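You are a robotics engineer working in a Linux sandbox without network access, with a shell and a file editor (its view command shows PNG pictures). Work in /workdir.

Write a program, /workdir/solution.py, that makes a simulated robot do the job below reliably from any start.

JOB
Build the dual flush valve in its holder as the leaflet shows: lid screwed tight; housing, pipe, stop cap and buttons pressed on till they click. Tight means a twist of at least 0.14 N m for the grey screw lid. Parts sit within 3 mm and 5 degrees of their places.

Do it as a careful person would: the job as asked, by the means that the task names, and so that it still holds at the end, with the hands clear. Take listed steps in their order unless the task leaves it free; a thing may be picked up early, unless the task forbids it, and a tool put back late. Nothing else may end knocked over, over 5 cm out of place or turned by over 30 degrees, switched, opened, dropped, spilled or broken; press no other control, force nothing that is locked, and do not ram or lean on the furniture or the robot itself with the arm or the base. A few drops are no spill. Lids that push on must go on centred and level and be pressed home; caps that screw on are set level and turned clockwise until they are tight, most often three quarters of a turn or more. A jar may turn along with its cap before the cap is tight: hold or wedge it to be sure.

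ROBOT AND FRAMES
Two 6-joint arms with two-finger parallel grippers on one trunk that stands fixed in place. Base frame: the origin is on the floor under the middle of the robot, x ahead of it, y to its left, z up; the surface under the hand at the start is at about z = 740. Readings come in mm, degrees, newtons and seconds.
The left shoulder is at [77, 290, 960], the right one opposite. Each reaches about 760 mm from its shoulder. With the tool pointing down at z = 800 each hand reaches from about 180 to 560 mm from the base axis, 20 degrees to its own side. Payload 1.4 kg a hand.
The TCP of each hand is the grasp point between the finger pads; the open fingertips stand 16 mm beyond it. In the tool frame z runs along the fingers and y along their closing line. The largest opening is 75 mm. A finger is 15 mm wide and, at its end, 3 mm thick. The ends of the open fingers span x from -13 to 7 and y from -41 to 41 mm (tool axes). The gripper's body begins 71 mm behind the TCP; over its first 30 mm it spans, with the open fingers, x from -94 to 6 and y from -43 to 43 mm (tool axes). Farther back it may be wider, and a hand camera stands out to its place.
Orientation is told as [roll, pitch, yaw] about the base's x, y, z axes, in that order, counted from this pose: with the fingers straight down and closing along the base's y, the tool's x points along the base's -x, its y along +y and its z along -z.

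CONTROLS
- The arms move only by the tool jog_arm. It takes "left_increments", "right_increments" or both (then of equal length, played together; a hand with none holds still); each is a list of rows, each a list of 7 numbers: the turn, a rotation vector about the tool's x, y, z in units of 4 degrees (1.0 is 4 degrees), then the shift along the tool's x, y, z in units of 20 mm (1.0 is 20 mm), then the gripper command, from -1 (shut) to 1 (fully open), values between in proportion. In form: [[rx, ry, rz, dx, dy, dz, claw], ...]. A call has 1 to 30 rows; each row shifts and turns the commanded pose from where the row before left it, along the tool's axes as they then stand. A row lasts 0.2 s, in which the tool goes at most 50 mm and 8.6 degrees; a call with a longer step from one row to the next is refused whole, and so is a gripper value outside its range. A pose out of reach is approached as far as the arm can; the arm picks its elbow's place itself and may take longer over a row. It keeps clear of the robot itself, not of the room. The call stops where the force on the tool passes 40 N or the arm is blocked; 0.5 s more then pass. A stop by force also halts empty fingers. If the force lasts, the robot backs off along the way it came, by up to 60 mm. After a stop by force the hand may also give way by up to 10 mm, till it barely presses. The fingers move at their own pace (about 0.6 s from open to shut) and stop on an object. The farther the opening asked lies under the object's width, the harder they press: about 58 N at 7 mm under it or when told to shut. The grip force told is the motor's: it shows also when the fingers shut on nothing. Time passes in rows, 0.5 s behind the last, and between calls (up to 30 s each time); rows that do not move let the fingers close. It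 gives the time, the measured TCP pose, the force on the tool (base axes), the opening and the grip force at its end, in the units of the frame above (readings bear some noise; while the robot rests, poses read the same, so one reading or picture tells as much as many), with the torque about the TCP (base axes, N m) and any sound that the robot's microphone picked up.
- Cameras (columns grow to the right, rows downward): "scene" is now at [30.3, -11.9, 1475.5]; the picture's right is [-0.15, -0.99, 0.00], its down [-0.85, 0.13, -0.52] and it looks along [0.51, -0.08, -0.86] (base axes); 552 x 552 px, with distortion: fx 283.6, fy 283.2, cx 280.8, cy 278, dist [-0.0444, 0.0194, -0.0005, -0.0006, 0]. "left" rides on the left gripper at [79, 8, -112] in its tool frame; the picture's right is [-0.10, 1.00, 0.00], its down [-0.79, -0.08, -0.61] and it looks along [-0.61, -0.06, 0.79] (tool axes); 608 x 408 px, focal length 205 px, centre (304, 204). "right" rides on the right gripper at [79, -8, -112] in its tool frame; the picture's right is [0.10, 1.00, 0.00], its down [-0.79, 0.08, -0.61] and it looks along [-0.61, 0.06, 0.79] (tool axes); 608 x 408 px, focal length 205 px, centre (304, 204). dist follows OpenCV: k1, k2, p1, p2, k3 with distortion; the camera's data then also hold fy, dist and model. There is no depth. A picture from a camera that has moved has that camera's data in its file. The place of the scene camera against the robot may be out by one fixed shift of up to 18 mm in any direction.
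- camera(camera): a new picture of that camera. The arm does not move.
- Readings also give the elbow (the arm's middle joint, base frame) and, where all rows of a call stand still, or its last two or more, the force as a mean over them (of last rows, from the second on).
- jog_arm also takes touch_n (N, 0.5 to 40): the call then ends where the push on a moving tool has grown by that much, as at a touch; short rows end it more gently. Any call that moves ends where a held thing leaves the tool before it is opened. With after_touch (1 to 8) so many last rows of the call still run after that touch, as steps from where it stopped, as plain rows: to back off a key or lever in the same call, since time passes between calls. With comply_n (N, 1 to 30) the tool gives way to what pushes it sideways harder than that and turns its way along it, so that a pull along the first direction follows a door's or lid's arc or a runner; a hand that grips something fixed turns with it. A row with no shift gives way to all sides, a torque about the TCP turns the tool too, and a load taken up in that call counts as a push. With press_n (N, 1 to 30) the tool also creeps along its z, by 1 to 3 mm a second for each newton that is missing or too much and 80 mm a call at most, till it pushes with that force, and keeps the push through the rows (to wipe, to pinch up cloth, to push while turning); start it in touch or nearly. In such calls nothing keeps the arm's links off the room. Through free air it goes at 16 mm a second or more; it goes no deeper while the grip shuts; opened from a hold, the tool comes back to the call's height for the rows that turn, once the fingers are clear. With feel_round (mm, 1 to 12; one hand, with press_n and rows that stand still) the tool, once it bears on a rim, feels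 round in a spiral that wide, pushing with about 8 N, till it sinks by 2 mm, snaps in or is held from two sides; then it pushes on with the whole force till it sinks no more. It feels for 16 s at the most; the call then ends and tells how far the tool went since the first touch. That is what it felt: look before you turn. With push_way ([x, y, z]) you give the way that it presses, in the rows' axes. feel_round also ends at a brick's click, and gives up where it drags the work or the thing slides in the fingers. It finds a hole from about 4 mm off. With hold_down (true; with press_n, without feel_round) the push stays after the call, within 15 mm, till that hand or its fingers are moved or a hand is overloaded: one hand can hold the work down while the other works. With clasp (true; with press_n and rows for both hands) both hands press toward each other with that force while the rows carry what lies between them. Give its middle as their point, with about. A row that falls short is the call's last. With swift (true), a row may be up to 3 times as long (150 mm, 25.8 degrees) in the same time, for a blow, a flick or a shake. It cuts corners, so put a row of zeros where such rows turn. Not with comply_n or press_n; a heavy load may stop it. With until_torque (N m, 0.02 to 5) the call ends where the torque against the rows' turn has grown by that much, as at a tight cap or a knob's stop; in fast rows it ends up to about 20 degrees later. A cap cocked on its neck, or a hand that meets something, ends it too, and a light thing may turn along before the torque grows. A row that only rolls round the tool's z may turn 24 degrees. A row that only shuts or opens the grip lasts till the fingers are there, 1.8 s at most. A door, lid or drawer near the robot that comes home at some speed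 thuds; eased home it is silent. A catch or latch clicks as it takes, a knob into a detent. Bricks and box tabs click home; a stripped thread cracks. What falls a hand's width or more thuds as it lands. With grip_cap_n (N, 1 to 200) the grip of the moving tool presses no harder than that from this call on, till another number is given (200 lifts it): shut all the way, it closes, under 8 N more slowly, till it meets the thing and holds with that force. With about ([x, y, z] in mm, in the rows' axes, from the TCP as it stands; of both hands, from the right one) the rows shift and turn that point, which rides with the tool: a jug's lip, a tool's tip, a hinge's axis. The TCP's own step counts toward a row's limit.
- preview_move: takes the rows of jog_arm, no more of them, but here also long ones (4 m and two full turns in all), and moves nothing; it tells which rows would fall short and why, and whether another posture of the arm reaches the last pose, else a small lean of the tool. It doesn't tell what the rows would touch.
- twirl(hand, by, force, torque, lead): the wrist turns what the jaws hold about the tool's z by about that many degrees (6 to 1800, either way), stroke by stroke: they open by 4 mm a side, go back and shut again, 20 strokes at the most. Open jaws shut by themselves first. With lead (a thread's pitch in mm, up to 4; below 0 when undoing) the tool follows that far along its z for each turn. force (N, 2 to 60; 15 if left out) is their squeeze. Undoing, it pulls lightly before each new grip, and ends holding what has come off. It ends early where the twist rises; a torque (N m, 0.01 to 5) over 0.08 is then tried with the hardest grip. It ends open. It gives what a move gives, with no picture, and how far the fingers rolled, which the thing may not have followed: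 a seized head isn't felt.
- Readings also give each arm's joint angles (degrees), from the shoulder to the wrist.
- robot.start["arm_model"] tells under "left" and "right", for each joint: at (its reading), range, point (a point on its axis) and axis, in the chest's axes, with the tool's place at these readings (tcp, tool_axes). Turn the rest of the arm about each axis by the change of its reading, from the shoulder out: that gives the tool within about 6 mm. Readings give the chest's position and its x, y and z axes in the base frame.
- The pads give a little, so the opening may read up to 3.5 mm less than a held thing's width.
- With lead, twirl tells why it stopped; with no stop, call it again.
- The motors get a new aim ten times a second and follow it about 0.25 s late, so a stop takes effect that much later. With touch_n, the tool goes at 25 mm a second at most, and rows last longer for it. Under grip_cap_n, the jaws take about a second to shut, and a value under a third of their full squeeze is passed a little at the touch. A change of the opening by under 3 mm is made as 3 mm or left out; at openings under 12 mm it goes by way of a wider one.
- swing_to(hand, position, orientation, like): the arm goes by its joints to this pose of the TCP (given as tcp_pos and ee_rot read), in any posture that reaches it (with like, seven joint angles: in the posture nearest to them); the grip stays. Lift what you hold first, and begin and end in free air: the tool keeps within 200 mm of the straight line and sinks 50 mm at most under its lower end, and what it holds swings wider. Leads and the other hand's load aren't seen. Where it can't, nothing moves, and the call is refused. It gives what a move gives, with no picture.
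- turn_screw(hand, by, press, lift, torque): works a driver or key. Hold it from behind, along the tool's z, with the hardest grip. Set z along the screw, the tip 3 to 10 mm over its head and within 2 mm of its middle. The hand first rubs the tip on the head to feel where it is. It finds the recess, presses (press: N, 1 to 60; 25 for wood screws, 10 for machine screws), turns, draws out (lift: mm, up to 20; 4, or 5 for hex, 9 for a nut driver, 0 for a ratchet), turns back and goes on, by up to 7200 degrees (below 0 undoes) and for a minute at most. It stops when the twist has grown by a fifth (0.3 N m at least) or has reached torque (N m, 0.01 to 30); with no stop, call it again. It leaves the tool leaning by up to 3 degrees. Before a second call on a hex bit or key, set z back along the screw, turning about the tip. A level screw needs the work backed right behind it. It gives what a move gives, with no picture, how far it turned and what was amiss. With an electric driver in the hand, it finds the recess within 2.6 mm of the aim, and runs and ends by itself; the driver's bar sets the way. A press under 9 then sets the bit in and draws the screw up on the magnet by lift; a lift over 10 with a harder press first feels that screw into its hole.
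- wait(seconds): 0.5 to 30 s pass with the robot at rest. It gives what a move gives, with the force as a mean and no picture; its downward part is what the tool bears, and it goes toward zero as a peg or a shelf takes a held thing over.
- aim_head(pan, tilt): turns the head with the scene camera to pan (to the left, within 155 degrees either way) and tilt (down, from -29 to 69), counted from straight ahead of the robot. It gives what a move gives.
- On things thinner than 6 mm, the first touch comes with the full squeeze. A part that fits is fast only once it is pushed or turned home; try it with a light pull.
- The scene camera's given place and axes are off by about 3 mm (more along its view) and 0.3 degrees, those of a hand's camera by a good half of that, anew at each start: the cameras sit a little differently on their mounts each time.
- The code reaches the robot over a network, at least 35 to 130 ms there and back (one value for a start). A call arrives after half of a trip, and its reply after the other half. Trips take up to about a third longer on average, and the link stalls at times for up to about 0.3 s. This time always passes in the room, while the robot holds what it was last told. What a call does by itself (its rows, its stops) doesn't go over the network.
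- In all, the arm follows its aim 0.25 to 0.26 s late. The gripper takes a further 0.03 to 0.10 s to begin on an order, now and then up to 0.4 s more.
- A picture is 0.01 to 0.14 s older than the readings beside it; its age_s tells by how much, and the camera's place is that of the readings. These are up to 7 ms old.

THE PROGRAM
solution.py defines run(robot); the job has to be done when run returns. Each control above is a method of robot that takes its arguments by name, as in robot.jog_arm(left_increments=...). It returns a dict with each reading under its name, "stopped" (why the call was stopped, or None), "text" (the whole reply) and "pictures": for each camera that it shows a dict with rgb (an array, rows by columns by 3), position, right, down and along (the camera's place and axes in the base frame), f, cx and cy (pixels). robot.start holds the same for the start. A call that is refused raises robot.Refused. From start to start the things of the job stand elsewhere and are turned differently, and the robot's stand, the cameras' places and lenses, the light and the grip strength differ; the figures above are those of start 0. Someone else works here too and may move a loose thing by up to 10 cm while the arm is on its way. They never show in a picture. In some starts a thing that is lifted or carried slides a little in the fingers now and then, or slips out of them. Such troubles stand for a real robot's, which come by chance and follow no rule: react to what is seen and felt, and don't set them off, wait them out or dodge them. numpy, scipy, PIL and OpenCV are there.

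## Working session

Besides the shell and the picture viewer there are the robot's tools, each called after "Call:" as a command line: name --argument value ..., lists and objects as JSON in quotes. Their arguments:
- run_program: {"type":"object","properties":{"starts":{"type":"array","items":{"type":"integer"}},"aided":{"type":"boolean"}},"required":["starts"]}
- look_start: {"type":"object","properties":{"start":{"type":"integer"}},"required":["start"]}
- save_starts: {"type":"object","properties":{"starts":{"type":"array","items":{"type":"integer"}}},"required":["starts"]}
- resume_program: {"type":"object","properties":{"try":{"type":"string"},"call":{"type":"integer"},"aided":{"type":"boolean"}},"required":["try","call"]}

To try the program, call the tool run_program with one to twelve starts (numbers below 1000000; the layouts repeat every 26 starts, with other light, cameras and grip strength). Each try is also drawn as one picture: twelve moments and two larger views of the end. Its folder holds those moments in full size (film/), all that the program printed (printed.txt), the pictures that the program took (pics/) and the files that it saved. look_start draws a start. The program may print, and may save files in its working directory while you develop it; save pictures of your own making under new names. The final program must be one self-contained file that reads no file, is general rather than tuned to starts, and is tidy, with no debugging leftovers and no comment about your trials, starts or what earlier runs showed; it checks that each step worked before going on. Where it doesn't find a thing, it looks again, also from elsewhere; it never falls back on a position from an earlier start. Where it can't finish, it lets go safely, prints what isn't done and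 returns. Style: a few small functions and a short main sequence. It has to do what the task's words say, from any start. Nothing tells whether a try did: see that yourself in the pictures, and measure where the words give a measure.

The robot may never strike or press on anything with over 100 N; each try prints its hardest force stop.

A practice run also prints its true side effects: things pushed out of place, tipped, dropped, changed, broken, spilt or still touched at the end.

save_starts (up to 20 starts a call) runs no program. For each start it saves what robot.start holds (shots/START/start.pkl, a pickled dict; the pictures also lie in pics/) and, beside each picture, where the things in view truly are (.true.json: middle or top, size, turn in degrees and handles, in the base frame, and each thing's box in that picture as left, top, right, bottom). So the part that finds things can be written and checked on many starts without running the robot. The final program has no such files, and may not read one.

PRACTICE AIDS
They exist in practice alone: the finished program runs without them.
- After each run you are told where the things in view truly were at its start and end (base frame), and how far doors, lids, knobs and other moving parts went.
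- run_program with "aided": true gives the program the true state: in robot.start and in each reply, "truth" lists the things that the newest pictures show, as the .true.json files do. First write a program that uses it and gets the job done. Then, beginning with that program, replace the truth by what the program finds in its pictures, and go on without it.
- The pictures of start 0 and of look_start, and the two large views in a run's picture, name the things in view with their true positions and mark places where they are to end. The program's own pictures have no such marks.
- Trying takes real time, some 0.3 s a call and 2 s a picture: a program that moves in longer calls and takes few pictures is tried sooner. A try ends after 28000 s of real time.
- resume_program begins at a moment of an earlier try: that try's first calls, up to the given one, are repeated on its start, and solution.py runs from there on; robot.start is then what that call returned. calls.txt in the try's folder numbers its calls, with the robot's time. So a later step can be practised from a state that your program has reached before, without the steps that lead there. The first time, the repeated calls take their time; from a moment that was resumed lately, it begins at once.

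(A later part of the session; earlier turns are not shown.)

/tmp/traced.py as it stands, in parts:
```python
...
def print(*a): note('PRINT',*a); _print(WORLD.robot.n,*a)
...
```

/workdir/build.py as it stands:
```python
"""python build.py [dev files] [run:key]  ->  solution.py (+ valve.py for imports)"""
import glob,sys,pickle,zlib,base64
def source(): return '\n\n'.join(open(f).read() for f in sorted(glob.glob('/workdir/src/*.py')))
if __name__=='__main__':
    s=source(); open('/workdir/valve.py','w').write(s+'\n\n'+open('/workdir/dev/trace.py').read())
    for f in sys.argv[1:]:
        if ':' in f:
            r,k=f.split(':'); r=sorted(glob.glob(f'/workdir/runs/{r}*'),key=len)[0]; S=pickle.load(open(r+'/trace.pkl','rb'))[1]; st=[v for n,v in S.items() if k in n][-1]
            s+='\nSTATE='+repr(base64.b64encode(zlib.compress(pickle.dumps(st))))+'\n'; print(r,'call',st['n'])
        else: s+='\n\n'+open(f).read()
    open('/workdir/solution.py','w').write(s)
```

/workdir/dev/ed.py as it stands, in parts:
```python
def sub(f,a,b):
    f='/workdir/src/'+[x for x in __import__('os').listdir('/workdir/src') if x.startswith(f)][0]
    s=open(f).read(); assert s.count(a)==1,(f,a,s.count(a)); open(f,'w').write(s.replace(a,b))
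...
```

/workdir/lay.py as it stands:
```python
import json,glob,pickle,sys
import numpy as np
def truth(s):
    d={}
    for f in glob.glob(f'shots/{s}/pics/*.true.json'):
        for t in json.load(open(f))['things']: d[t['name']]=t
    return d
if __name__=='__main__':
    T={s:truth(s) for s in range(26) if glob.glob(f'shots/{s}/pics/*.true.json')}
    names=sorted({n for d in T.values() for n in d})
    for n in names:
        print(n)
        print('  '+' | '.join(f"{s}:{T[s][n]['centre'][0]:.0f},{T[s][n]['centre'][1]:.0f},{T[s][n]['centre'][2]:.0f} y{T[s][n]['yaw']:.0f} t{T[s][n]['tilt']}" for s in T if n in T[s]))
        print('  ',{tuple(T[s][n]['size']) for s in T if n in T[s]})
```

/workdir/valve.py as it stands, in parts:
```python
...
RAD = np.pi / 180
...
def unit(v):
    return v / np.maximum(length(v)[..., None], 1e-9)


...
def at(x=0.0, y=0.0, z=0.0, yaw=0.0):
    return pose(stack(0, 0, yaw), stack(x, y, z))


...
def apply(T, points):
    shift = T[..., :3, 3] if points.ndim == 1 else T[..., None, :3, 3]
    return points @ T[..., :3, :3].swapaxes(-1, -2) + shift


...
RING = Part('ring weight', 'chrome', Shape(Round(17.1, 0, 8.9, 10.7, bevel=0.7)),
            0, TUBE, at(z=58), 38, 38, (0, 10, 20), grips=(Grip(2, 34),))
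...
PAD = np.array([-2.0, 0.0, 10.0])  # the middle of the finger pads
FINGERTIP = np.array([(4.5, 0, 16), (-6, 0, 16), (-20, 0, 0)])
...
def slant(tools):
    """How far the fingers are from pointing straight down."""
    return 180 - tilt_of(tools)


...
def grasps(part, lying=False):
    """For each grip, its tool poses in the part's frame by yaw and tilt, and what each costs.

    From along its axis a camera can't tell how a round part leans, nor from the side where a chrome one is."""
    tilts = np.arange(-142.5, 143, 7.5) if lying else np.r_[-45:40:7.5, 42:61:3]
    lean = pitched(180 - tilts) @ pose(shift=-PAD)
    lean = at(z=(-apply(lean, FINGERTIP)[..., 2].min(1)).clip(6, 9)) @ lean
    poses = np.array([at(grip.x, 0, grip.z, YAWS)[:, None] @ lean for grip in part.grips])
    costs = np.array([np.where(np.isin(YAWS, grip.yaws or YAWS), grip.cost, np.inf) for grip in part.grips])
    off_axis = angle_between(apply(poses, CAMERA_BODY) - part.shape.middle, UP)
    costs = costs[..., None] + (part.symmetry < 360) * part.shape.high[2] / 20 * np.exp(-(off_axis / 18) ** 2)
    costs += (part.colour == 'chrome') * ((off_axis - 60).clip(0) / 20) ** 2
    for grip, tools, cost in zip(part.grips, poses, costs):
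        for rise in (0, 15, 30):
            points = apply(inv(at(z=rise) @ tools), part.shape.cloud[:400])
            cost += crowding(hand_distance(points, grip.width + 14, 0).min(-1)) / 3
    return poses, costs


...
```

Call:
run_program --starts '[171,167,168,169]' --aided true

```text
start 171: the program ran to its end; ended at 693 s after 417 calls; force stops 0; side effects: none; picture: runs/056_start171/film.png
truly, at the start (base frame, mm): valve seat middle [559.0, -239.0, 798.0], turned 24.0 degrees; red seal washer middle [364.0, -303.0, 758.0], turned -135.0 degrees; grey lift tube middle [326.0, -491.0, 788.0], turned 52.0 degrees; blue float middle [429.0, -355.0, 755.0], turned 131.0 degrees; steel ring weight middle [312.0, -36.0, 744.0], turned -104.0 degrees; green float middle [242.0, -121.0, 754.0], turned -58.0 degrees; white valve housing middle [476.0, 41.0, 768.0], turned 136.0 degrees; black overflow pipe middle [284.0, -383.0, 808.0], turned -135.0 degrees; yellow stop cap middle [316.0, -216.0, 747.0], turned 53.0 degrees; grey screw lid middle [673.0, 219.0, 751.0], turned -104.0 degrees; large flush button middle [722.0, -110.0, 748.0], turned 100.0 degrees; small flush button middle [544.0, -89.0, 748.0], turned -33.0 degrees; peg board middle [323.0, -344.0, 757.0], turned -135.0 degrees
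truly, at the end (base frame, mm): valve seat middle [559.0, -239.0, 798.0], turned 24.0 degrees; red seal washer middle [364.0, -303.0, 758.0], turned -135.0 degrees; grey lift tube middle [326.0, -491.0, 788.0], turned 52.0 degrees; blue float middle [429.0, -355.0, 755.0], turned 131.0 degrees; steel ring weight middle [282.0, -74.0, 744.0], turned -111.0 degrees; green float middle [242.0, -121.0, 754.0], turned -58.0 degrees; white valve housing middle [476.0, 41.0, 768.0], turned 136.0 degrees; black overflow pipe middle [284.0, -383.0, 808.0], turned -135.0 degrees; yellow stop cap middle [316.0, -216.0, 747.0], turned 53.0 degrees; grey screw lid middle [673.0, 219.0, 751.0], turned -104.0 degrees; large flush button middle [723.0, -113.0, 748.0], turned 111.0 degrees; small flush button middle [562.0, -47.0, 748.0], turned 90.0 degrees; peg board middle [323.0, -344.0, 757.0], turned -135.0 degrees; valve carton middle [355.0, -779.0, 790.0], turned -141.0 degrees
ring  34 45 -8:-34.0(18) -6:-1.7 -4:-1.7(2) -2:-1.0 0:-1.4 3:-1.4 6:-1.4 9:-1.4 12:-3.4
ring  34 7 0:-1.0 3:-1.4 6:-1.4 9:-1.4 12:-1.7 15:-34.0(-28)
   the ring weight lies differently
small 17.5 45 -10:-17.5(44) -8:-0.8 -6:-0.8 -4:-0.8 -2:-0.8 0:-0.8 3:-0.8 6:-0.8 9:-0.8 12:-0.8 15:-0.8
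small 17.5 15 
   the small button is not where it was
large 27 48 0:-1.2 3:-0.8 6:-0.8 9:-1.2
   the arm cannot get there
417 The valve is built.
586 s 103 pics 143 cpu

start 167: the program ran to its end; ended at 761 s after 444 calls; force stops 0; side effects: none; picture: runs/056_start167/film.png
truly, at the start (base frame, mm): valve seat middle [592.0, -54.0, 798.0], turned 171.0 degrees; red seal washer middle [475.0, -210.0, 758.0], turned -94.0 degrees; grey lift tube middle [635.0, 27.0, 788.0], turned -83.0 degrees; blue float middle [240.0, -243.0, 755.0], turned -36.0 degrees; steel ring weight middle [378.0, -91.0, 744.0], turned -147.0 degrees; green float middle [359.0, -443.0, 754.0], turned -151.0 degrees; white valve housing middle [547.0, 122.0, 768.0], turned 8.0 degrees; black overflow pipe middle [467.0, -323.0, 808.0], turned -94.0 degrees; yellow stop cap middle [374.0, -217.0, 747.0], turned 23.0 degrees; grey screw lid middle [286.0, -37.0, 751.0], turned 73.0 degrees; large flush button middle [423.0, 76.0, 748.0], turned -63.0 degrees; small flush button middle [604.0, 246.0, 748.0], turned 155.0 degrees; peg board middle [471.0, -268.0, 757.0], turned -94.0 degrees
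truly, at the end (base frame, mm): valve seat middle [592.0, -54.0, 798.0], turned 171.0 degrees; red seal washer middle [475.0, -210.0, 758.0], turned -94.0 degrees; grey lift tube middle [635.0, 27.0, 788.0], turned -83.0 degrees; blue float middle [240.0, -243.0, 755.0], turned -36.0 degrees; steel ring weight middle [378.0, -102.0, 744.0], turned -124.0 degrees; green float middle [359.0, -443.0, 754.0], turned -151.0 degrees; white valve housing middle [547.0, 122.0, 768.0], turned 8.0 degrees; black overflow pipe middle [467.0, -323.0, 808.0], turned -94.0 degrees; yellow stop cap middle [374.0, -217.0, 747.0], turned 23.0 degrees; grey screw lid middle [286.0, -37.0, 751.0], turned 73.0 degrees; large flush button middle [431.0, 60.0, 751.0], turned -49.0 degrees; small flush button middle [679.0, 342.0, 748.0], turned 66.0 degrees; peg board middle [471.0, -268.0, 757.0], turned -94.0 degrees
ring  34 45 -4:-1.2 -2:-1.1 0:-1.1 3:-1.1 6:-1.1 9:-1.1 12:-3.6
   stopped in row 2 (left hand): the held thing left the tool; the commanded pose is now the measured one
ring  34 7 -6:-2.1 -4:-1.1 -2:-1.1 0:-1.2 3:-1.2 6:-1.4 9:-1.4 12:-3.6(-2)
small 17.5 -7 0:-0.6 3:-0.8 6:-0.8 9:-0.8 12:-1.5 15:-17.5(-121)
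   the small button is not where it was
large 48 45 -6:-48.0(17) -4:-1.0 -2:-1.0 0:-1.0 3:-1.0 6:-1.0 9:-0.7 12:-0.7 15:-0.8
444 The valve is built.
636 s 105 pics 153 cpu

start 168: the program ran to its end; ended at 876 s after 518 calls; force stops 0; side effects: none; picture: runs/056_start168/film.png
truly, at the start (base frame, mm): valve seat middle [363.0, -202.0, 798.0], turned -171.0 degrees; red seal washer middle [557.0, -309.0, 758.0], turned -100.0 degrees; grey lift tube middle [689.0, -275.0, 788.0], turned -4.0 degrees; blue float middle [639.0, -123.0, 755.0], turned -57.0 degrees; steel ring weight middle [419.0, -470.0, 744.0], turned -54.0 degrees; green float middle [400.0, -277.0, 754.0], turned -123.0 degrees; white valve housing middle [580.0, 64.0, 768.0], turned 8.0 degrees; black overflow pipe middle [537.0, -420.0, 808.0], turned -100.0 degrees; yellow stop cap middle [312.0, -319.0, 747.0], turned -62.0 degrees; grey screw lid middle [383.0, -86.0, 751.0], turned 128.0 degrees; large flush button middle [401.0, 62.0, 748.0], turned 133.0 degrees; small flush button middle [344.0, 82.0, 748.0], turned -165.0 degrees; peg board middle [547.0, -366.0, 757.0], turned -100.0 degrees
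truly, at the end (base frame, mm): valve seat middle [363.0, -202.0, 798.0], turned -171.0 degrees; red seal washer middle [557.0, -309.0, 758.0], turned -100.0 degrees; grey lift tube middle [689.0, -275.0, 788.0], turned -4.0 degrees; blue float middle [639.0, -123.0, 755.0], turned -57.0 degrees; steel ring weight middle [449.0, -435.0, 744.0], turned -74.0 degrees; green float middle [400.0, -277.0, 754.0], turned -123.0 degrees; white valve housing middle [580.0, 64.0, 768.0], turned 8.0 degrees; black overflow pipe middle [537.0, -420.0, 808.0], turned -100.0 degrees; yellow stop cap middle [312.0, -319.0, 747.0], turned -62.0 degrees; grey screw lid middle [383.0, -86.0, 751.0], turned 128.0 degrees; large flush button middle [413.0, 50.0, 748.0], turned -173.0 degrees; small flush button middle [330.0, 125.0, 748.0], turned 105.0 degrees; peg board middle [547.0, -366.0, 757.0], turned -100.0 degrees
ring  34 45 -8:-34.0(18) -6:-1.8 -4:-1.8(3) -2:-1.0 0:-1.2 3:-1.2 6:-1.2 9:-1.2 12:-3.3
ring  34 7 0:-1.5 3:-1.5 6:-1.5 9:-1.5 12:-1.8 15:-34.0(-26)
   the ring weight lies differently
small 17.5 45 -10:-17.5(45) -8:-0.9 -6:-0.9 -4:-0.9 -2:-0.9 0:-0.6 3:-0.6 6:-0.6 9:-0.6 12:-0.9 15:-1.6
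small 17.5 7 
   the small button is not where it was
large 48 42 -10:-48.0(15) -8:-1.2 -6:-0.9 -4:-0.9 -2:-0.9 0:-0.9 3:-0.9 6:-0.7 9:-0.7 12:-0.9 15:-1.5
large 48 7 
   the large button is not where it was
518 The valve is built.
744 s 132 pics 202 cpu

start 169: the program ran to its end; ended at 759 s after 469 calls; force stops 0; side effects: none; picture: runs/056_start169/film.png
truly, at the start (base frame, mm): valve seat middle [601.0, 120.0, 798.0], turned -120.0 degrees; red seal washer middle [506.0, -226.0, 758.0], turned -87.0 degrees; grey lift tube middle [622.0, -73.0, 755.0], turned -96.0 degrees; blue float middle [408.0, -249.0, 755.0], turned 176.0 degrees; steel ring weight middle [650.0, -261.0, 744.0], turned 164.0 degrees; green float middle [319.0, 2.0, 754.0], turned 84.0 degrees; white valve housing middle [396.0, 187.0, 768.0], turned -110.0 degrees; black overflow pipe middle [513.0, -339.0, 808.0], turned -87.0 degrees; yellow stop cap middle [600.0, -407.0, 747.0], turned 177.0 degrees; grey screw lid middle [406.0, 59.0, 751.0], turned 6.0 degrees; large flush button middle [503.0, 323.0, 748.0], turned 140.0 degrees; small flush button middle [481.0, 177.0, 748.0], turned 47.0 degrees; peg board middle [510.0, -284.0, 757.0], turned -87.0 degrees
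truly, at the end (base frame, mm): valve seat middle [601.0, 120.0, 798.0], turned -120.0 degrees; red seal washer middle [506.0, -226.0, 758.0], turned -87.0 degrees; grey lift tube middle [622.0, -73.0, 755.0], turned -96.0 degrees; blue float middle [408.0, -249.0, 755.0], turned 176.0 degrees; steel ring weight middle [662.0, -261.0, 744.0], turned -151.0 degrees; green float middle [319.0, 2.0, 754.0], turned 84.0 degrees; white valve housing middle [396.0, 187.0, 768.0], turned -110.0 degrees; black overflow pipe middle [513.0, -339.0, 808.0], turned -87.0 degrees; yellow stop cap middle [600.0, -407.0, 747.0], turned 177.0 degrees; grey screw lid middle [406.0, 59.0, 751.0], turned 6.0 degrees; large flush button middle [560.0, 271.0, 748.0], turned -142.0 degrees; small flush button middle [566.0, 102.0, 748.0], turned 7.0 degrees
ring  34 42 -8:-1.8 -6:-1.6 -4:-1.6 -2:-1.3 0:-1.6 3:-1.6 6:-1.6 9:-1.6 12:-1.8 15:-34.0(-6)
   stopped in row 2 (right hand): the held thing left the tool; the commanded pose is now the measured one
small 17.5 42 -10:-17.5(112) -8:-0.9 -6:-0.7 -4:-0.7 -2:-0.7 0:-0.7 3:-0.7 6:-0.7 9:-0.7 12:-0.7 15:-0.9
small 17.5 7 
   the small button is not where it was
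large 48 45 -10:-48.0(72) -8:-1.1 -6:-1.1 -4:-1.1 -2:-1.1 0:-1.1 3:-0.9 6:-0.6 9:-0.9 12:-1.3 15:-2.9
large 48 7 
   the large button is not where it was
469 The valve is built.
606 s 111 pics 137 cpu
```

```bash
cd /workdir && grep -n "^PAD\|^FINGERTIP\|^def at\|^def pitched" -A4 src/*.py | head -50; cat dev/plans.py; cat dev/ed.py
```

```text
src/a_geometry.py:53:def at(x=0.0, y=0.0, z=0.0, yaw=0.0):
src/a_geometry.py-54-    return pose(stack(0, 0, yaw), stack(x, y, z))
src/a_geometry.py-55-
src/a_geometry.py-56-
src/a_geometry.py:57:def pitched(angle):
src/a_geometry.py-58-    return pose(stack(0, angle, 0))
src/a_geometry.py-59-
src/a_geometry.py-60-
src/a_geometry.py-61-def turned(T, yaw, point):
--
src/c_kinematics.py:18:PAD = np.array([-2.0, 0.0, 10.0])  # the middle of the finger pads
src/c_kinematics.py:19:FINGERTIP = np.array([(4.5, 0, 16), (-6, 0, 16), (-20, 0, 0)])
src/c_kinematics.py-20-
src/c_kinematics.py-21-
src/c_kinematics.py-22-class FingerOutline:
src/c_kinematics.py-23-    """The outline of the two fingers as their camera sees it: up the pad's far edge and down the finger's back."""
"""offline planner test from truth: python dev/plans.py 0 1 2 ..."""
import sys; sys.path.insert(0,'/workdir')
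from valve import *
import valve, json
from lay import truth
class R: start=pickle.load(open('/workdir/shots/0/start.pkl','rb')); n=0
HS=pickle.load(open('/workdir/dev/holders.pkl','rb'))
def setup(s):
    H=HS[s]; w=World(R); w.bodies[HOLDER].put(at(*H[:2],740,H[2]),[1]*6); T=truth(s)
    for n,t in T.items():
        if n in NAMES:
            p=NAMES[n]; P=at(*t['centre'][:2],0,t['yaw'])@resting(p,t['tilt'],0,t['foot_top_z'][0]-740 if p in(WASHER,PIPE) else 0)
            if p.symmetry==360: P=at(*(np.array(t['centre'])-apply(P,p.shape.middle))[:2])@P
            w.bodies[p].put(P,[1]*6)
    if 'peg board' in T and w.bodies[WASHER].known and w.bodies[PIPE].known:
        a,b=w.bodies[WASHER],w.bodies[PIPE]; w.peg_board=apply(at(*a.centre[:2],TABLE,heading(b.centre-a.centre)),PEG_BOARD.cloud)
    loc=apply(inv(bench(w)),GRID); w.bare[(np.abs(loc[...,0])<520)&(loc[...,1]>-215)&(loc[...,1]<np.where(np.abs(loc[...,0])<230,230,380))]=1
    for b in w.known(): w.bare[b.shape.distance(apply(inv(b.T),GRID+UP*3))<6]=0
    return w
def trial(s):
    w=setup(s); out=[]; t0=time.time()
    for p in STEPS:
        b=w.bodies[p]; txt=p.name.split()[-1 if p not in(BLUE,GREEN,SMALL,LARGE) else 0][:4]+':'
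        try:
            for k in range(5 if b.known else 0):
                g,rest=plan(w,b); tool=b.T@g.T; txt+=f'{g.arm.name[0]}{angle_between(tool[:3,2],-UP):.0f}'
                if rest is None: break
                txt+='>' if tilt_of(rest)<45 else '=>'; b.put(rest,[1]*6)
            if b.known:
                a=g.arm; pick=a.joints_for(at(z=g.rise)@b.T@g.T); a.opening=a.gap=min(75,g.width+16); a.q=np.array([50.*a.side,-5,98,72,0,0]); route(w,a,pick); a.q=a.joints_for(at(z=36)@b.T@g.T); b.arm,b.local,a.gap,a.opening,a.load=a,inv(g.T),g.width,0,b; f=Fitting(w,b); route(w,a,a.joints_for(f.over(p.entry+22)[0])); b.arm=a.load=None
                tilt=angle_between(g.T[:3,2],-UP); txt+=(f'/{tilt:.0f}' if abs(tilt-angle_between(tool[:3,2],-UP))>3 else '')+(f'^{f.release}' if f.release>p.release[0] else '')
        except Trouble as e: txt+='FAIL '+str(e); [setattr(a,'load',None) for a in w.arms]
        b.put(w.home(p),[1]*6); b.mounted=True
        if p is LID:
            try: a,T,sw=plan_stroke(w,b); txt+=f'({a.name[0]}{angle_between(T[:3,2],-UP):.0f},{sw})'
            except Trouble: txt+='(FAIL)'
        out.append(txt)
    print(s,' '.join(out),round(time.time()-t0),flush=True)
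if __name__=='__main__':
    for s in sys.argv[1:]: trial(int(s))
def sub(f,a,b):
    f='/workdir/src/'+[x for x in __import__('os').listdir('/workdir/src') if x.startswith(f)][0]
    s=open(f).read(); assert s.count(a)==1,(f,a,s.count(a)); open(f,'w').write(s.replace(a,b))
def swap(f,start,end,new):
    """replace from `start` up to (not including) `end` (None: end of file)"""
    f='/workdir/src/'+[x for x in __import__('os').listdir('/workdir/src') if x.startswith(f)][0]
    s=open(f).read(); assert s.count(start)==1,(f,start,s.count(start)); i=s.index(start); j=len(s) if end is None else s.index(end,i+1)
    open(f,'w').write(s[:i]+new+s[j:])
```

```bash
cd /workdir
python build.py && (for i in 0 1 2 3; do python dev/plans.py $(seq $i 4 25) > /tmp/plans_old_$i.txt 2>&1 & done; wait) ; cat /tmp/plans_old_*.txt | sort -n > /tmp/plans_old.txt
PYTHONPATH=dev python - <<'E'
from ed import *
sub('i','''    From along its axis a camera can't tell how a round part leans, nor from the side where a chrome one is."""
''','''    From along its axis a camera can't tell how a round part leans, nor from the side where a chrome one is.
    The chrome parts are so low that a leaning hand has to reach deeper, or they spring from its fingertips."""
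''')
sub('i','''    lean = at(z=(-apply(lean, FINGERTIP)[..., 2].min(1)).clip(6, 9)) @ lean
''','''    deeper = (part.colour == 'chrome') * 4.5 * np.sin(RAD * tilts.clip(0))
    lean = at(deeper, 0, (-apply(lean, FINGERTIP)[..., 2].min(1)).clip(6, 9)) @ lean
''')
E
python build.py && python - <<'E'
from valve import *
P,c=grasps(RING)
for T in P[0,0]:
    out=-unit(T[:3,0]*[1,1,0]); print(round(float(slant(T)*np.sign(-T[2,0]))), round(float(apply(T,PAD)@out),1), round(float(apply(T,PAD)[2]),1))
E
(for i in 0 1 2 3; do python dev/plans.py $(seq $i 4 25) > /tmp/plans_new_$i.txt 2>&1 & done; wait) ; cat /tmp/plans_new_*.txt | sort -n > /tmp/plans_new.txt; grep -c . /tmp/plans_new.txt; grep FAIL /tmp/plans_old.txt /tmp/plans_new.txt; paste -d'|' <(awk '{print $1,$6,$12,$13}' /tmp/plans_old.txt) <(awk '{print $6,$12,$13}' /tmp/plans_new.txt) | column -t -s'|'
```

```text
Still running in the background as job /tmp/bash_jobs.1000/6eda25881bef (pid 22154).
```

```bash
cd /workdir; cat /tmp/bash_jobs.1000/6eda25881bef/stdout /tmp/bash_jobs.1000/6eda25881bef/stderr; wc -l /tmp/plans_*; nproc; uptime; cat /tmp/plans_old_0.txt
```

```text
-45 0.0 9.1
-38 0.0 9.2
-30 0.0 9.2
-22 0.0 9.1
-15 0.0 8.8
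-7 0.0 8.5
0 0.0 8.0
7 0.6 8.8
15 1.2 9.5
22 1.7 10.0
30 2.2 10.4
38 2.7 10.7
42 3.0 10.8
45 3.2 10.8
48 3.3 10.8
51 3.5 10.8
54 3.6 10.8
57 3.8 10.7
60 3.9 10.6
   5 /tmp/plans_new_0.txt
   5 /tmp/plans_new_1.txt
   6 /tmp/plans_new_2.txt
   5 /tmp/plans_new_3.txt
  26 /tmp/plans_old.txt
   7 /tmp/plans_old_0.txt
   7 /tmp/plans_old_1.txt
   6 /tmp/plans_old_2.txt
   6 /tmp/plans_old_3.txt
  73 total
2
 03:53:45 up 1 day, 13:57,  0 users,  load average: 3.48, 3.92, 3.17
0 seat:l15 wash:r7 tube:r15 blue:r15 weig:r7^10 hous:l45 gree:l38 cap:r15 pipe:r7 lid:r7(r7,105) smal:l30 larg:l23 99
4 seat:l0 wash:r0 tube:r23 blue:l15 weig:r0^10 hous:l33>l15 gree:r15^20 cap:r15 pipe:r7 lid:r7(r7,90) smal:l23>r7 larg:r0>r15 102
8 seat:r0 wash:r15 tube:r30 blue:r30 weig:r7^10 hous:l58=>r40/52 gree:r0 cap:r23 pipe:r23 lid:l51(r7,90) smal:r7 larg:r7 102
12 seat:r7 wash:r7 tube:r38 blue:r30 weig:r0^10 hous:l30=>l40/52 gree:r7 cap:r7 pipe:r15 lid:r7(r7,90) smal:r7>r15 larg:r7 80
16 seat:l38>r7 wash:r15 tube:r15 blue:r30 weig:r7^10 hous:l8=>l45 gree:r30^40 cap:r15 pipe:r15 lid:r7(r23,60) smal:r30 larg:l45>r15 112
20 seat:l15 wash:r0 tube:r23 blue:r15 weig:r7^10 hous:l45 gree:r15^20 cap:l0 pipe:r7 lid:l30(r7,90) smal:l0>r15 larg:r15 53
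24 seat:l7>r0 wash:r15 tube:r30 blue:r15 weig:r7^10 hous:l30>r23 gree:r23^40 cap:r23 pipe:r23 lid:r38(r30,45) smal:r0>r15 larg:l42>r23 66
```

```bash
cd /workdir; grep -c . /tmp/plans_new.txt; grep FAIL /tmp/plans_old.txt /tmp/plans_new.txt; paste -d'|' <(awk '{printf "%-3s %-22s %-22s %-22s\n",$1,$6,$12,$13}' /tmp/plans_old.txt) <(awk '{printf "%-22s %-22s %-22s\n",$6,$12,$13}' /tmp/plans_new.txt); diff /tmp/solution_048.py solution.py
```

```text
26
0   weig:r7^10             smal:l30               larg:l23              |weig:r7^10             smal:l30               larg:l30              
1   weig:r15^10            smal:l38>r7            larg:l23>r23          |weig:r15^10            smal:l42>r7            larg:l23>r7           
2   weig:r0^10             smal:r7                larg:r15              |weig:r0^10             smal:r7                larg:r15              
3   weig:r7^10             smal:l15               larg:l23              |weig:r7^10             smal:l15               larg:l23              
4   weig:r0^10             smal:l23>r7            larg:r0>r15           |weig:r0^10             smal:l23>r7            larg:r0>r15           
5   weig:r30^10            smal:r15               larg:r15              |weig:r30^10            smal:r7                larg:r15              
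6   weig:r23^10            smal:r15               larg:l30>r15          |weig:r23^10            smal:r15               larg:l30>r15          
7   weig:l7^10             smal:l15               larg:l7               |weig:l7^10             smal:l15               larg:l7               
8   weig:r7^10             smal:r7                larg:r7               |weig:r7^10             smal:r7                larg:r7               
9   weig:r7^10             smal:l7>r7             larg:l23>r7           |weig:r7^10             smal:l7>r7             larg:l23>r7           
10  weig:l23^10            smal:l30               larg:l38              |weig:l23^10            smal:l30               larg:l38              
11  weig:r38^10            smal:l30>r7            larg:l23>r15          |weig:r38^10            smal:l30>r7            larg:r15>r7           
12  weig:r0^10             smal:r7>r15            larg:r7               |weig:r0^10             smal:r7>r7             larg:r7               
13  weig:r30^10            smal:l7>r23            larg:                 |weig:r30^10            smal:l7>r23            larg:                 
14  weig:r7^10             smal:r23>r7            larg:r48>r7           |weig:r0^10             smal:r23>r7            larg:r48>r7           
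15  weig:r0^10             smal:r15               larg:r51>r15          |weig:r0^10             smal:r15               larg:r51>r7           
16  weig:r7^10             smal:r30               larg:l45>r15          |weig:r7^10             smal:r30               larg:l45>r15          
17  weig:r7^10             smal:l23               larg:r15>r15          |weig:r7^10             smal:l23               larg:r15>r15          
18  weig:r7^10             smal:l38>r7            larg:r15              |weig:r7^10             smal:l38>r7            larg:r15              
19  weig:r7^10             smal:r7                larg:r15              |weig:r7^10             smal:r7                larg:r7               
20  weig:r7^10             smal:l0>r15            larg:r15              |weig:r7^10             smal:l0>r7             larg:r15              
21  weig:r7^10             smal:r0>r7             larg:l38>r7           |weig:r7^10             smal:r0>r7             larg:l38>r7           
22  weig:r15^10            smal:l0>r15            larg:l7>r23           |weig:r15^10            smal:l0>r15            larg:r30              
23  weig:l15^10            smal:l7                larg:l48              |weig:l15^10            smal:l7                larg:l51              
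24  weig:r7^10             smal:r0>r15            larg:l42>r23          |weig:r7^10             smal:r0>r15            larg:r45>r7>r15       
25  weig:r7^10             smal:l15               larg:l7               |weig:r7^10             smal:l15               larg:l7               
1448c1448,1449
<     From along its axis a camera can't tell how a round part leans, nor from the side where a chrome one is."""
---
>     From along its axis a camera can't tell how a round part leans, nor from the side where a chrome one is.
>     The chrome parts are so low that a leaning hand has to reach deeper, or they spring from its fingertips."""
1451c1452,1453
<     lean = at(z=(-apply(lean, FINGERTIP)[..., 2].min(1)).clip(6, 9)) @ lean
---
>     deeper = (part.colour == 'chrome') * 4.5 * np.sin(RAD * tilts.clip(0))
>     lean = at(deeper, 0, (-apply(lean, FINGERTIP)[..., 2].min(1)).clip(6, 9)) @ lean
```

```bash
cd /workdir; python build.py; rm -rf /tmp/src_057; cp -r src /tmp/src_057; cp solution.py /tmp/solution_057.py; grep -c "TRUTH\|pickle\|open(" solution.py
```

```text
0
```

Call:
run_program --starts '[179,180,181,182,183,184,185,186,187,188,189,190]'

```text
start 179: the program ran to its end; ended at 1862 s after 773 calls; force stops 0; side effects: none; picture: runs/057_start179/film.png
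truly, at the start (base frame, mm): valve seat middle [358.0, 588.0, 798.0], turned -159.0 degrees; red seal washer middle [478.0, 11.0, 758.0], turned -100.0 degrees; grey lift tube middle [328.0, 189.0, 788.0], turned -128.0 degrees; blue float middle [623.0, -73.0, 755.0], turned 88.0 degrees; steel ring weight middle [368.0, -110.0, 744.0], turned -75.0 degrees; green float middle [448.0, -201.0, 754.0], turned -96.0 degrees; white valve housing middle [446.0, 479.0, 768.0], turned -11.0 degrees; black overflow pipe middle [458.0, -101.0, 808.0], turned -100.0 degrees; yellow stop cap middle [295.0, 55.0, 747.0], turned 126.0 degrees; grey screw lid middle [665.0, 379.0, 751.0], turned -9.0 degrees; large flush button middle [715.0, 452.0, 748.0], turned 178.0 degrees; small flush button middle [538.0, 379.0, 748.0], turned 174.0 degrees; peg board middle [467.0, -47.0, 757.0], turned -100.0 degrees
truly, at the end (base frame, mm): valve seat middle [447.0, 147.0, 806.0], turned -90.0 degrees; green float middle [447.0, 197.0, 820.0], turned -129.0 degrees; white valve housing middle [447.0, 150.0, 828.0], turned -179.0 degrees; black overflow pipe middle [447.0, 103.0, 831.0], turned -27.0 degrees; yellow stop cap middle [447.0, 198.0, 862.0], turned -70.0 degrees; grey screw lid middle [447.0, 150.0, 886.0], turned -89.0 degrees; large flush button middle [447.0, 160.0, 898.0], turned -89.0 degrees; small flush button middle [447.0, 134.0, 898.0], turned -89.0 degrees
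The valve is built.

start 180: the program ran to its end; ended at 1582 s after 751 calls; force stops 0; side effects: none; picture: runs/057_start180/film.png
truly, at the start (base frame, mm): valve seat middle [473.0, 132.0, 798.0], turned 62.0 degrees; red seal washer middle [590.0, -302.0, 758.0], turned -101.0 degrees; grey lift tube middle [632.0, -153.0, 788.0], turned -43.0 degrees; blue float middle [348.0, -171.0, 755.0], turned 7.0 degrees; steel ring weight middle [489.0, -314.0, 744.0], turned -53.0 degrees; green float middle [354.0, -416.0, 754.0], turned -92.0 degrees; white valve housing middle [581.0, 310.0, 768.0], turned -167.0 degrees; black overflow pipe middle [568.0, -413.0, 808.0], turned -101.0 degrees; yellow stop cap middle [417.0, -113.0, 747.0], turned 128.0 degrees; grey screw lid middle [364.0, 256.0, 751.0], turned -62.0 degrees; large flush button middle [631.0, -27.0, 748.0], turned 73.0 degrees; small flush button middle [388.0, 22.0, 748.0], turned -162.0 degrees; peg board middle [579.0, -359.0, 757.0], turned -101.0 degrees
truly, at the end (base frame, mm): valve seat middle [497.0, -103.0, 806.0], turned -91.0 degrees; grey lift tube middle [498.0, -100.0, 830.0], turned -30.0 degrees; blue float middle [497.0, -100.0, 825.0], turned -68.0 degrees; green float middle [498.0, -53.0, 820.0], turned 88.0 degrees; white valve housing middle [497.0, -100.0, 828.0], turned 90.0 degrees; black overflow pipe middle [497.0, -147.0, 831.0], turned -10.0 degrees; yellow stop cap middle [498.0, -52.0, 862.0], turned 105.0 degrees; grey screw lid middle [497.0, -100.0, 886.0], turned -87.0 degrees; large flush button middle [497.0, -90.0, 898.0], turned -87.0 degrees; small flush button middle [498.0, -115.0, 898.0], turned -87.0 degrees
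The valve is built.

start 181: the program ran to its end; ended at 1499 s after 691 calls; force stops 0; side effects: none; picture: runs/057_start181/film.png
truly, at the start (base frame, mm): valve seat middle [323.0, 173.0, 798.0], turned 87.0 degrees; red seal washer middle [470.0, -173.0, 758.0], turned -118.0 degrees; grey lift tube middle [570.0, -142.0, 788.0], turned -118.0 degrees; blue float middle [338.0, -393.0, 755.0], turned -152.0 degrees; steel ring weight middle [236.0, -194.0, 744.0], turned 118.0 degrees; green float middle [323.0, -200.0, 754.0], turned 173.0 degrees; white valve housing middle [497.0, 232.0, 768.0], turned 128.0 degrees; black overflow pipe middle [418.0, -273.0, 808.0], turned -118.0 degrees; yellow stop cap middle [274.0, -49.0, 747.0], turned -15.0 degrees; grey screw lid middle [480.0, 358.0, 751.0], turned -65.0 degrees; large flush button middle [259.0, 22.0, 748.0], turned -142.0 degrees; small flush button middle [334.0, 399.0, 748.0], turned -150.0 degrees; peg board middle [443.0, -225.0, 757.0], turned -118.0 degrees; valve leaflet middle [717.0, 90.0, 873.0], turned -89.0 degrees
truly, at the end (base frame, mm): valve seat middle [397.0, -3.0, 806.0], turned -91.0 degrees; green float middle [398.0, 48.0, 820.0], turned 176.0 degrees; white valve housing middle [397.0, 0.0, 828.0], turned 89.0 degrees; black overflow pipe middle [396.0, -47.0, 831.0], turned -42.0 degrees; yellow stop cap middle [398.0, 48.0, 862.0], turned 62.0 degrees; grey screw lid middle [397.0, 0.0, 886.0], turned -91.0 degrees; large flush button middle [397.0, 11.0, 898.0], turned -92.0 degrees; small flush button middle [397.0, -15.0, 898.0], turned -90.0 degrees
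Trying again: the stop cap is not where it was.
Trying again: no arm can bring the stop cap to its place.
The valve is built.

start 182: the program ran to its end; ended at 1337 s after 612 calls; force stops 0; side effects: none; picture: runs/057_start182/film.png
truly, at the start (base frame, mm): valve seat middle [490.0, 115.0, 798.0], turned -4.0 degrees; red seal washer middle [459.0, -197.0, 758.0], turned -84.0 degrees; grey lift tube middle [555.0, -251.0, 788.0], turned 42.0 degrees; blue float middle [376.0, -215.0, 755.0], turned 30.0 degrees; steel ring weight middle [309.0, -414.0, 744.0], turned -40.0 degrees; green float middle [310.0, -197.0, 754.0], turned 138.0 degrees; white valve housing middle [398.0, 234.0, 768.0], turned 95.0 degrees; black overflow pipe middle [470.0, -309.0, 808.0], turned -84.0 degrees; yellow stop cap middle [320.0, -279.0, 747.0], turned -55.0 degrees; grey screw lid middle [333.0, -87.0, 751.0], turned 86.0 degrees; large flush button middle [359.0, 47.0, 748.0], turned -158.0 degrees; small flush button middle [581.0, 237.0, 748.0], turned -117.0 degrees; peg board middle [465.0, -254.0, 757.0], turned -84.0 degrees
truly, at the end (base frame, mm): valve seat middle [447.0, -53.0, 806.0], turned -91.0 degrees; red seal washer middle [447.0, -51.0, 780.0], turned -178.0 degrees; grey lift tube middle [447.0, -50.0, 830.0], turned 100.0 degrees; green float middle [448.0, -3.0, 820.0], turned -124.0 degrees; white valve housing middle [447.0, -50.0, 828.0], turned 180.0 degrees; black overflow pipe middle [447.0, -97.0, 831.0], turned -10.0 degrees; yellow stop cap middle [448.0, -2.0, 862.0], turned -43.0 degrees; grey screw lid middle [447.0, -50.0, 886.0], turned -90.0 degrees; large flush button middle [447.0, -40.0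, 898.0], turned -88.0 degrees; small flush button middle [447.0, -66.0, 898.0], turned -88.0 degrees; peg board middle [464.0, -253.0, 757.0], turned -83.0 degrees
Trying again: the stop cap is not where it was.
The valve is built.

start 183: the program ran to its end; ended at 659 s after 239 calls; force stops 0; side effects: valve weight on the floor; picture: runs/057_start183/film.png
truly, at the start (base frame, mm): valve seat middle [452.0, 195.0, 798.0], turned -3.0 degrees; red seal washer middle [470.0, -266.0, 758.0], turned -69.0 degrees; grey lift tube middle [251.0, -317.0, 788.0], turned -35.0 degrees; blue float middle [608.0, -276.0, 755.0], turned -168.0 degrees; steel ring weight middle [360.0, 96.0, 744.0], turned -9.0 degrees; green float middle [554.0, -79.0, 754.0], turned 122.0 degrees; white valve housing middle [578.0, 27.0, 768.0], turned -18.0 degrees; black overflow pipe middle [510.0, -372.0, 808.0], turned -69.0 degrees; yellow stop cap middle [404.0, -179.0, 747.0], turned 63.0 degrees; grey screw lid middle [515.0, 375.0, 751.0], turned -56.0 degrees; large flush button middle [619.0, 263.0, 748.0], turned 71.0 degrees; small flush button middle [368.0, -64.0, 748.0], turned 121.0 degrees; peg board middle [491.0, -320.0, 757.0], turned -69.0 degrees
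truly, at the end (base frame, mm): valve seat middle [447.0, -53.0, 806.0], turned -90.0 degrees; grey lift tube middle [447.0, -50.0, 830.0], turned -111.0 degrees; blue float middle [447.0, -51.0, 825.0], turned -107.0 degrees; green float middle [554.0, -79.0, 754.0], turned 122.0 degrees; white valve housing middle [578.0, 27.0, 768.0], turned -18.0 degrees; black overflow pipe middle [510.0, -372.0, 808.0], turned -70.0 degrees; yellow stop cap middle [404.0, -179.0, 747.0], turned 63.0 degrees; grey screw lid middle [515.0, 375.0, 751.0], turned -56.0 degrees; large flush button middle [619.0, 263.0, 748.0], turned 71.0 degrees; small flush button middle [368.0, -64.0, 748.0], turned 121.0 degrees; peg board middle [491.0, -320.0, 757.0], turned -70.0 degrees
Trying again: stopped in row 12 (right hand): the held thing left the tool; the commanded pose is now the measured one.
Stopped: the ring weight was not found.
Not done: ring weight, housing, green float, stop cap, overflow pipe, screw lid, small button, large button

start 184: the program ran to its end; ended at 1149 s after 565 calls; force stops 0; side effects: none; picture: runs/057_start184/film.png
truly, at the start (base frame, mm): valve seat middle [594.0, -146.0, 798.0], turned -3.0 degrees; red seal washer middle [433.0, -300.0, 758.0], turned -64.0 degrees; grey lift tube middle [306.0, -445.0, 788.0], turned -36.0 degrees; blue float middle [304.0, -300.0, 755.0], turned -27.0 degrees; steel ring weight middle [576.0, -313.0, 744.0], turned 58.0 degrees; green float middle [610.0, -371.0, 754.0], turned -179.0 degrees; white valve housing middle [475.0, 63.0, 768.0], turned -87.0 degrees; black overflow pipe middle [482.0, -402.0, 808.0], turned -64.0 degrees; yellow stop cap middle [334.0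, -120.0, 747.0], turned 125.0 degrees; grey screw lid middle [605.0, -45.0, 751.0], turned -50.0 degrees; large flush button middle [329.0, -213.0, 748.0], turned 24.0 degrees; small flush button middle [304.0, -74.0, 748.0], turned -96.0 degrees; peg board middle [458.0, -353.0, 757.0], turned -64.0 degrees
truly, at the end (base frame, mm): valve seat middle [447.0, -153.0, 806.0], turned -91.0 degrees; red seal washer middle [447.0, -151.0, 780.0], turned -82.0 degrees; grey lift tube middle [447.0, -150.0, 830.0], turned 23.0 degrees; steel ring weight middle [448.0, -150.0, 845.0], turned 73.0 degrees; green float middle [448.0, -103.0, 820.0], turned -175.0 degrees; white valve housing middle [447.0, -150.0, 828.0], turned -92.0 degrees; black overflow pipe middle [446.0, -197.0, 831.0], turned 10.0 degrees; yellow stop cap middle [448.0, -102.0, 862.0], turned 138.0 degrees; grey screw lid middle [447.0, -150.0, 886.0], turned -90.0 degrees; large flush button middle [447.0, -140.0, 898.0], turned -90.0 degrees; small flush button middle [447.0, -165.0, 898.0], turned -90.0 degrees; peg board middle [457.0, -353.0, 757.0], turned -65.0 degrees
The valve is built.

start 185: the program ran to its end; ended at 1627 s after 703 calls; force stops 0; side effects: none; picture: runs/057_start185/film.png
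truly, at the start (base frame, mm): valve seat middle [437.0, 166.0, 798.0], turned 148.0 degrees; red seal washer middle [576.0, -192.0, 758.0], turned -113.0 degrees; grey lift tube middle [412.0, -194.0, 788.0], turned 174.0 degrees; blue float middle [259.0, -167.0, 755.0], turned -62.0 degrees; steel ring weight middle [272.0, -243.0, 744.0], turned 45.0 degrees; green float middle [413.0, -132.0, 754.0], turned 13.0 degrees; white valve housing middle [448.0, 420.0, 768.0], turned 24.0 degrees; black overflow pipe middle [533.0, -297.0, 808.0], turned -113.0 degrees; yellow stop cap middle [336.0, -141.0, 747.0], turned 116.0 degrees; grey screw lid middle [578.0, 158.0, 751.0], turned -165.0 degrees; large flush button middle [609.0, 300.0, 748.0], turned 132.0 degrees; small flush button middle [285.0, 76.0, 748.0], turned -140.0 degrees; peg board middle [554.0, -246.0, 757.0], turned -113.0 degrees
truly, at the end (base frame, mm): valve seat middle [447.0, -3.0, 806.0], turned -91.0 degrees; grey lift tube middle [448.0, 0.0, 830.0], turned 160.0 degrees; green float middle [449.0, 48.0, 820.0], turned -107.0 degrees; white valve housing middle [447.0, 0.0, 828.0], turned 88.0 degrees; black overflow pipe middle [446.0, -47.0, 831.0], turned -38.0 degrees; yellow stop cap middle [448.0, 48.0, 862.0], turned -6.0 degrees; grey screw lid middle [447.0, 0.0, 886.0], turned -92.0 degrees; large flush button middle [448.0, 11.0, 898.0], turned -92.0 degrees; small flush button middle [447.0, -15.0, 898.0], turned -92.0 degrees
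Trying again: the ring weight is not seen at its place.
The valve is built.

start 186: the program ran to its end; ended at 1465 s after 678 calls; force stops 0; side effects: none; picture: runs/057_start186/film.png
truly, at the start (base frame, mm): valve seat middle [348.0, 242.0, 798.0], turned 42.0 degrees; red seal washer middle [496.0, -124.0, 758.0], turned -76.0 degrees; grey lift tube middle [545.0, -29.0, 788.0], turned 41.0 degrees; blue float middle [508.0, 72.0, 755.0], turned -166.0 degrees; steel ring weight middle [395.0, -137.0, 744.0], turned 7.0 degrees; green float middle [334.0, -284.0, 754.0], turned 112.0 degrees; white valve housing middle [649.0, 246.0, 768.0], turned -141.0 degrees; black overflow pipe middle [523.0, -234.0, 808.0], turned -76.0 degrees; yellow stop cap middle [422.0, -243.0, 747.0], turned -19.0 degrees; grey screw lid middle [290.0, -148.0, 751.0], turned 168.0 degrees; large flush button middle [245.0, 129.0, 748.0], turned 13.0 degrees; small flush button middle [326.0, -23.0, 748.0], turned -68.0 degrees; peg board middle [510.0, -181.0, 757.0], turned -76.0 degrees
truly, at the end (base frame, mm): valve seat middle [397.0, -3.0, 806.0], turned -91.0 degrees; grey lift tube middle [397.0, 0.0, 830.0], turned 69.0 degrees; green float middle [398.0, 48.0, 820.0], turned -160.0 degrees; white valve housing middle [397.0, 0.0, 828.0], turned 89.0 degrees; black overflow pipe middle [397.0, -47.0, 831.0], turned -2.0 degrees; yellow stop cap middle [398.0, 48.0, 862.0], turned -7.0 degrees; grey screw lid middle [397.0, 0.0, 886.0], turned -90.0 degrees; large flush button middle [397.0, 11.0, 898.0], turned -91.0 degrees; small flush button middle [397.0, -15.0, 898.0], turned -90.0 degrees
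The valve is built.

start 187: the program ran to its end; ended at 1612 s after 705 calls; force stops 0; side effects: none; picture: runs/057_start187/film.png
truly, at the start (base frame, mm): valve seat middle [627.0, 8.0, 798.0], turned 43.0 degrees; red seal washer middle [498.0, -369.0, 758.0], turned -92.0 degrees; grey lift tube middle [424.0, -288.0, 788.0], turned 143.0 degrees; blue float middle [553.0, -283.0, 755.0], turned 105.0 degrees; steel ring weight middle [642.0, -316.0, 744.0], turned -114.0 degrees; green float middle [711.0, -458.0, 754.0], turned -179.0 degrees; white valve housing middle [524.0, 211.0, 768.0], turned -13.0 degrees; black overflow pipe middle [493.0, -482.0, 808.0], turned -92.0 degrees; yellow stop cap middle [425.0, -452.0, 747.0], turned -141.0 degrees; grey screw lid middle [483.0, 16.0, 751.0], turned 104.0 degrees; large flush button middle [339.0, -7.0, 748.0], turned -8.0 degrees; small flush button middle [325.0, 61.0, 748.0], turned -145.0 degrees; peg board middle [495.0, -427.0, 757.0], turned -92.0 degrees
truly, at the end (base frame, mm): valve seat middle [497.0, -154.0, 806.0], turned -90.0 degrees; red seal washer middle [497.0, -151.0, 780.0], turned -108.0 degrees; grey lift tube middle [497.0, -150.0, 830.0], turned 143.0 degrees; blue float middle [498.0, -150.0, 825.0], turned 104.0 degrees; steel ring weight middle [497.0, -150.0, 845.0], turned -129.0 degrees; green float middle [497.0, -103.0, 820.0], turned -70.0 degrees; white valve housing middle [497.0, -151.0, 828.0], turned -180.0 degrees; black overflow pipe middle [497.0, -198.0, 831.0], turned -2.0 degrees; yellow stop cap middle [497.0, -103.0, 862.0], turned 24.0 degrees; grey screw lid middle [497.0, -151.0, 886.0], turned -89.0 degrees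; large flush button middle [497.0, -140.0, 898.0], turned -89.0 degrees; small flush button middle [497.0, -166.0, 898.0], turned -88.0 degrees; peg board middle [495.0, -427.0, 757.0], turned -93.0 degrees
Trying again: stopped in row 8 (right hand): the held thing left the tool; the commanded pose is now the measured one.
Trying again: the green float is badly held.
The valve is built.

start 188: the program ran to its end; ended at 1238 s after 592 calls; force stops 0; side effects: none; picture: runs/057_start188/film.png
truly, at the start (base frame, mm): valve seat middle [487.0, 302.0, 798.0], turned -169.0 degrees; red seal washer middle [584.0, -208.0, 758.0], turned -111.0 degrees; grey lift tube middle [564.0, 82.0, 788.0], turned 157.0 degrees; blue float middle [333.0, -9.0, 755.0], turned -2.0 degrees; steel ring weight middle [561.0, -60.0, 744.0], turned 155.0 degrees; green float middle [366.0, -242.0, 754.0], turned -176.0 degrees; white valve housing middle [465.0, 201.0, 768.0], turned -179.0 degrees; black overflow pipe middle [543.0, -313.0, 808.0], turned -111.0 degrees; yellow stop cap middle [337.0, -184.0, 747.0], turned -53.0 degrees; grey screw lid middle [353.0, -105.0, 751.0], turned -108.0 degrees; large flush button middle [656.0, 253.0, 748.0], turned -73.0 degrees; small flush button middle [373.0, 106.0, 748.0], turned -17.0 degrees; peg board middle [563.0, -262.0, 757.0], turned -111.0 degrees
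truly, at the end (base frame, mm): valve seat middle [447.0, -53.0, 806.0], turned -91.0 degrees; grey lift tube middle [448.0, -51.0, 830.0], turned 157.0 degrees; green float middle [448.0, -3.0, 820.0], turned -178.0 degrees; white valve housing middle [447.0, -50.0, 828.0], turned 89.0 degrees; black overflow pipe middle [446.0, -97.0, 831.0], turned -38.0 degrees; yellow stop cap middle [448.0, -2.0, 862.0], turned -71.0 degrees; grey screw lid middle [447.0, -50.0, 886.0], turned -90.0 degrees; large flush button middle [447.0, -40.0, 898.0], turned -88.0 degrees; small flush button middle [447.0, -66.0, 898.0], turned -89.0 degrees
The valve is built.

start 189: the program ran to its end; ended at 1352 s after 641 calls; force stops 0; side effects: none; picture: runs/057_start189/film.png
truly, at the start (base frame, mm): valve seat middle [378.0, 219.0, 798.0], turned 115.0 degrees; red seal washer middle [435.0, -105.0, 758.0], turned -100.0 degrees; grey lift tube middle [606.0, -220.0, 788.0], turned 158.0 degrees; blue float middle [450.0, -304.0, 755.0], turned -83.0 degrees; steel ring weight middle [331.0, 93.0, 744.0], turned -78.0 degrees; green float middle [555.0, -109.0, 754.0], turned -121.0 degrees; white valve housing middle [362.0, 342.0, 768.0], turned 148.0 degrees; black overflow pipe middle [416.0, -217.0, 808.0], turned -100.0 degrees; yellow stop cap middle [305.0, -102.0, 747.0], turned -146.0 degrees; grey screw lid middle [303.0, -2.0, 751.0], turned -108.0 degrees; large flush button middle [280.0, 167.0, 748.0], turned -21.0 degrees; small flush button middle [356.0, 464.0, 748.0], turned -140.0 degrees; peg board middle [426.0, -163.0, 757.0], turned -100.0 degrees; valve leaflet middle [753.0, 66.0, 873.0], turned -84.0 degrees
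truly, at the end (base frame, mm): valve seat middle [447.0, 47.0, 806.0], turned -91.0 degrees; grey lift tube middle [448.0, 50.0, 830.0], turned -171.0 degrees; green float middle [448.0, 98.0, 820.0], turned 180.0 degrees; white valve housing middle [447.0, 50.0, 828.0], turned 88.0 degrees; black overflow pipe middle [447.0, 3.0, 831.0], turned -44.0 degrees; yellow stop cap middle [448.0, 98.0, 862.0], turned 77.0 degrees; grey screw lid middle [447.0, 50.0, 886.0], turned -93.0 degrees; large flush button middle [448.0, 61.0, 898.0], turned -92.0 degrees; small flush button middle [447.0, 35.0, 898.0], turned -91.0 degrees
The valve is built.

start 190: the program ran to its end; ended at 1467 s after 593 calls; force stops 0; side effects: none; picture: runs/057_start190/film.png
truly, at the start (base frame, mm): valve seat middle [397.0, -248.0, 798.0], turned -134.0 degrees; red seal washer middle [581.0, -407.0, 758.0], turned -97.0 degrees; grey lift tube middle [635.0, -230.0, 788.0], turned 51.0 degrees; blue float middle [587.0, -18.0, 755.0], turned 56.0 degrees; steel ring weight middle [493.0, -441.0, 744.0], turned 16.0 degrees; green float middle [404.0, -390.0, 754.0], turned -90.0 degrees; white valve housing middle [716.0, -9.0, 768.0], turned -54.0 degrees; black overflow pipe middle [567.0, -519.0, 808.0], turned -97.0 degrees; yellow stop cap middle [641.0, -333.0, 747.0], turned -54.0 degrees; grey screw lid middle [562.0, 178.0, 751.0], turned -65.0 degrees; large flush button middle [315.0, 20.0, 748.0], turned -72.0 degrees; small flush button middle [483.0, -41.0, 748.0], turned -80.0 degrees; peg board middle [573.0, -465.0, 757.0], turned -97.0 degrees
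truly, at the end (base frame, mm): valve seat middle [306.0, -32.0, 768.0], turned -128.0 degrees; grey lift tube middle [330.0, -47.0, 768.0], turned 56.0 degrees; green float middle [350.0, -7.0, 788.0], turned 53.0 degrees; white valve housing middle [325.0, -44.0, 769.0], turned -127.0 degrees; black overflow pipe middle [301.0, -80.0, 751.0], turned 53.0 degrees; yellow stop cap middle [380.0, -30.0, 788.0], turned 52.0 degrees; grey screw lid middle [375.0, -83.0, 769.0], turned -129.0 degrees; large flush button middle [314.0, 59.0, 748.0], turned 168.0 degrees; small flush button middle [483.0, -41.0, 748.0], turned -80.0 degrees; peg board middle [574.0, -465.0, 757.0], turned -97.0 degrees
Trying again: the screw lid is badly held.
Stopped: the screw lid was not found.
Not done: screw lid, small button, large button
```

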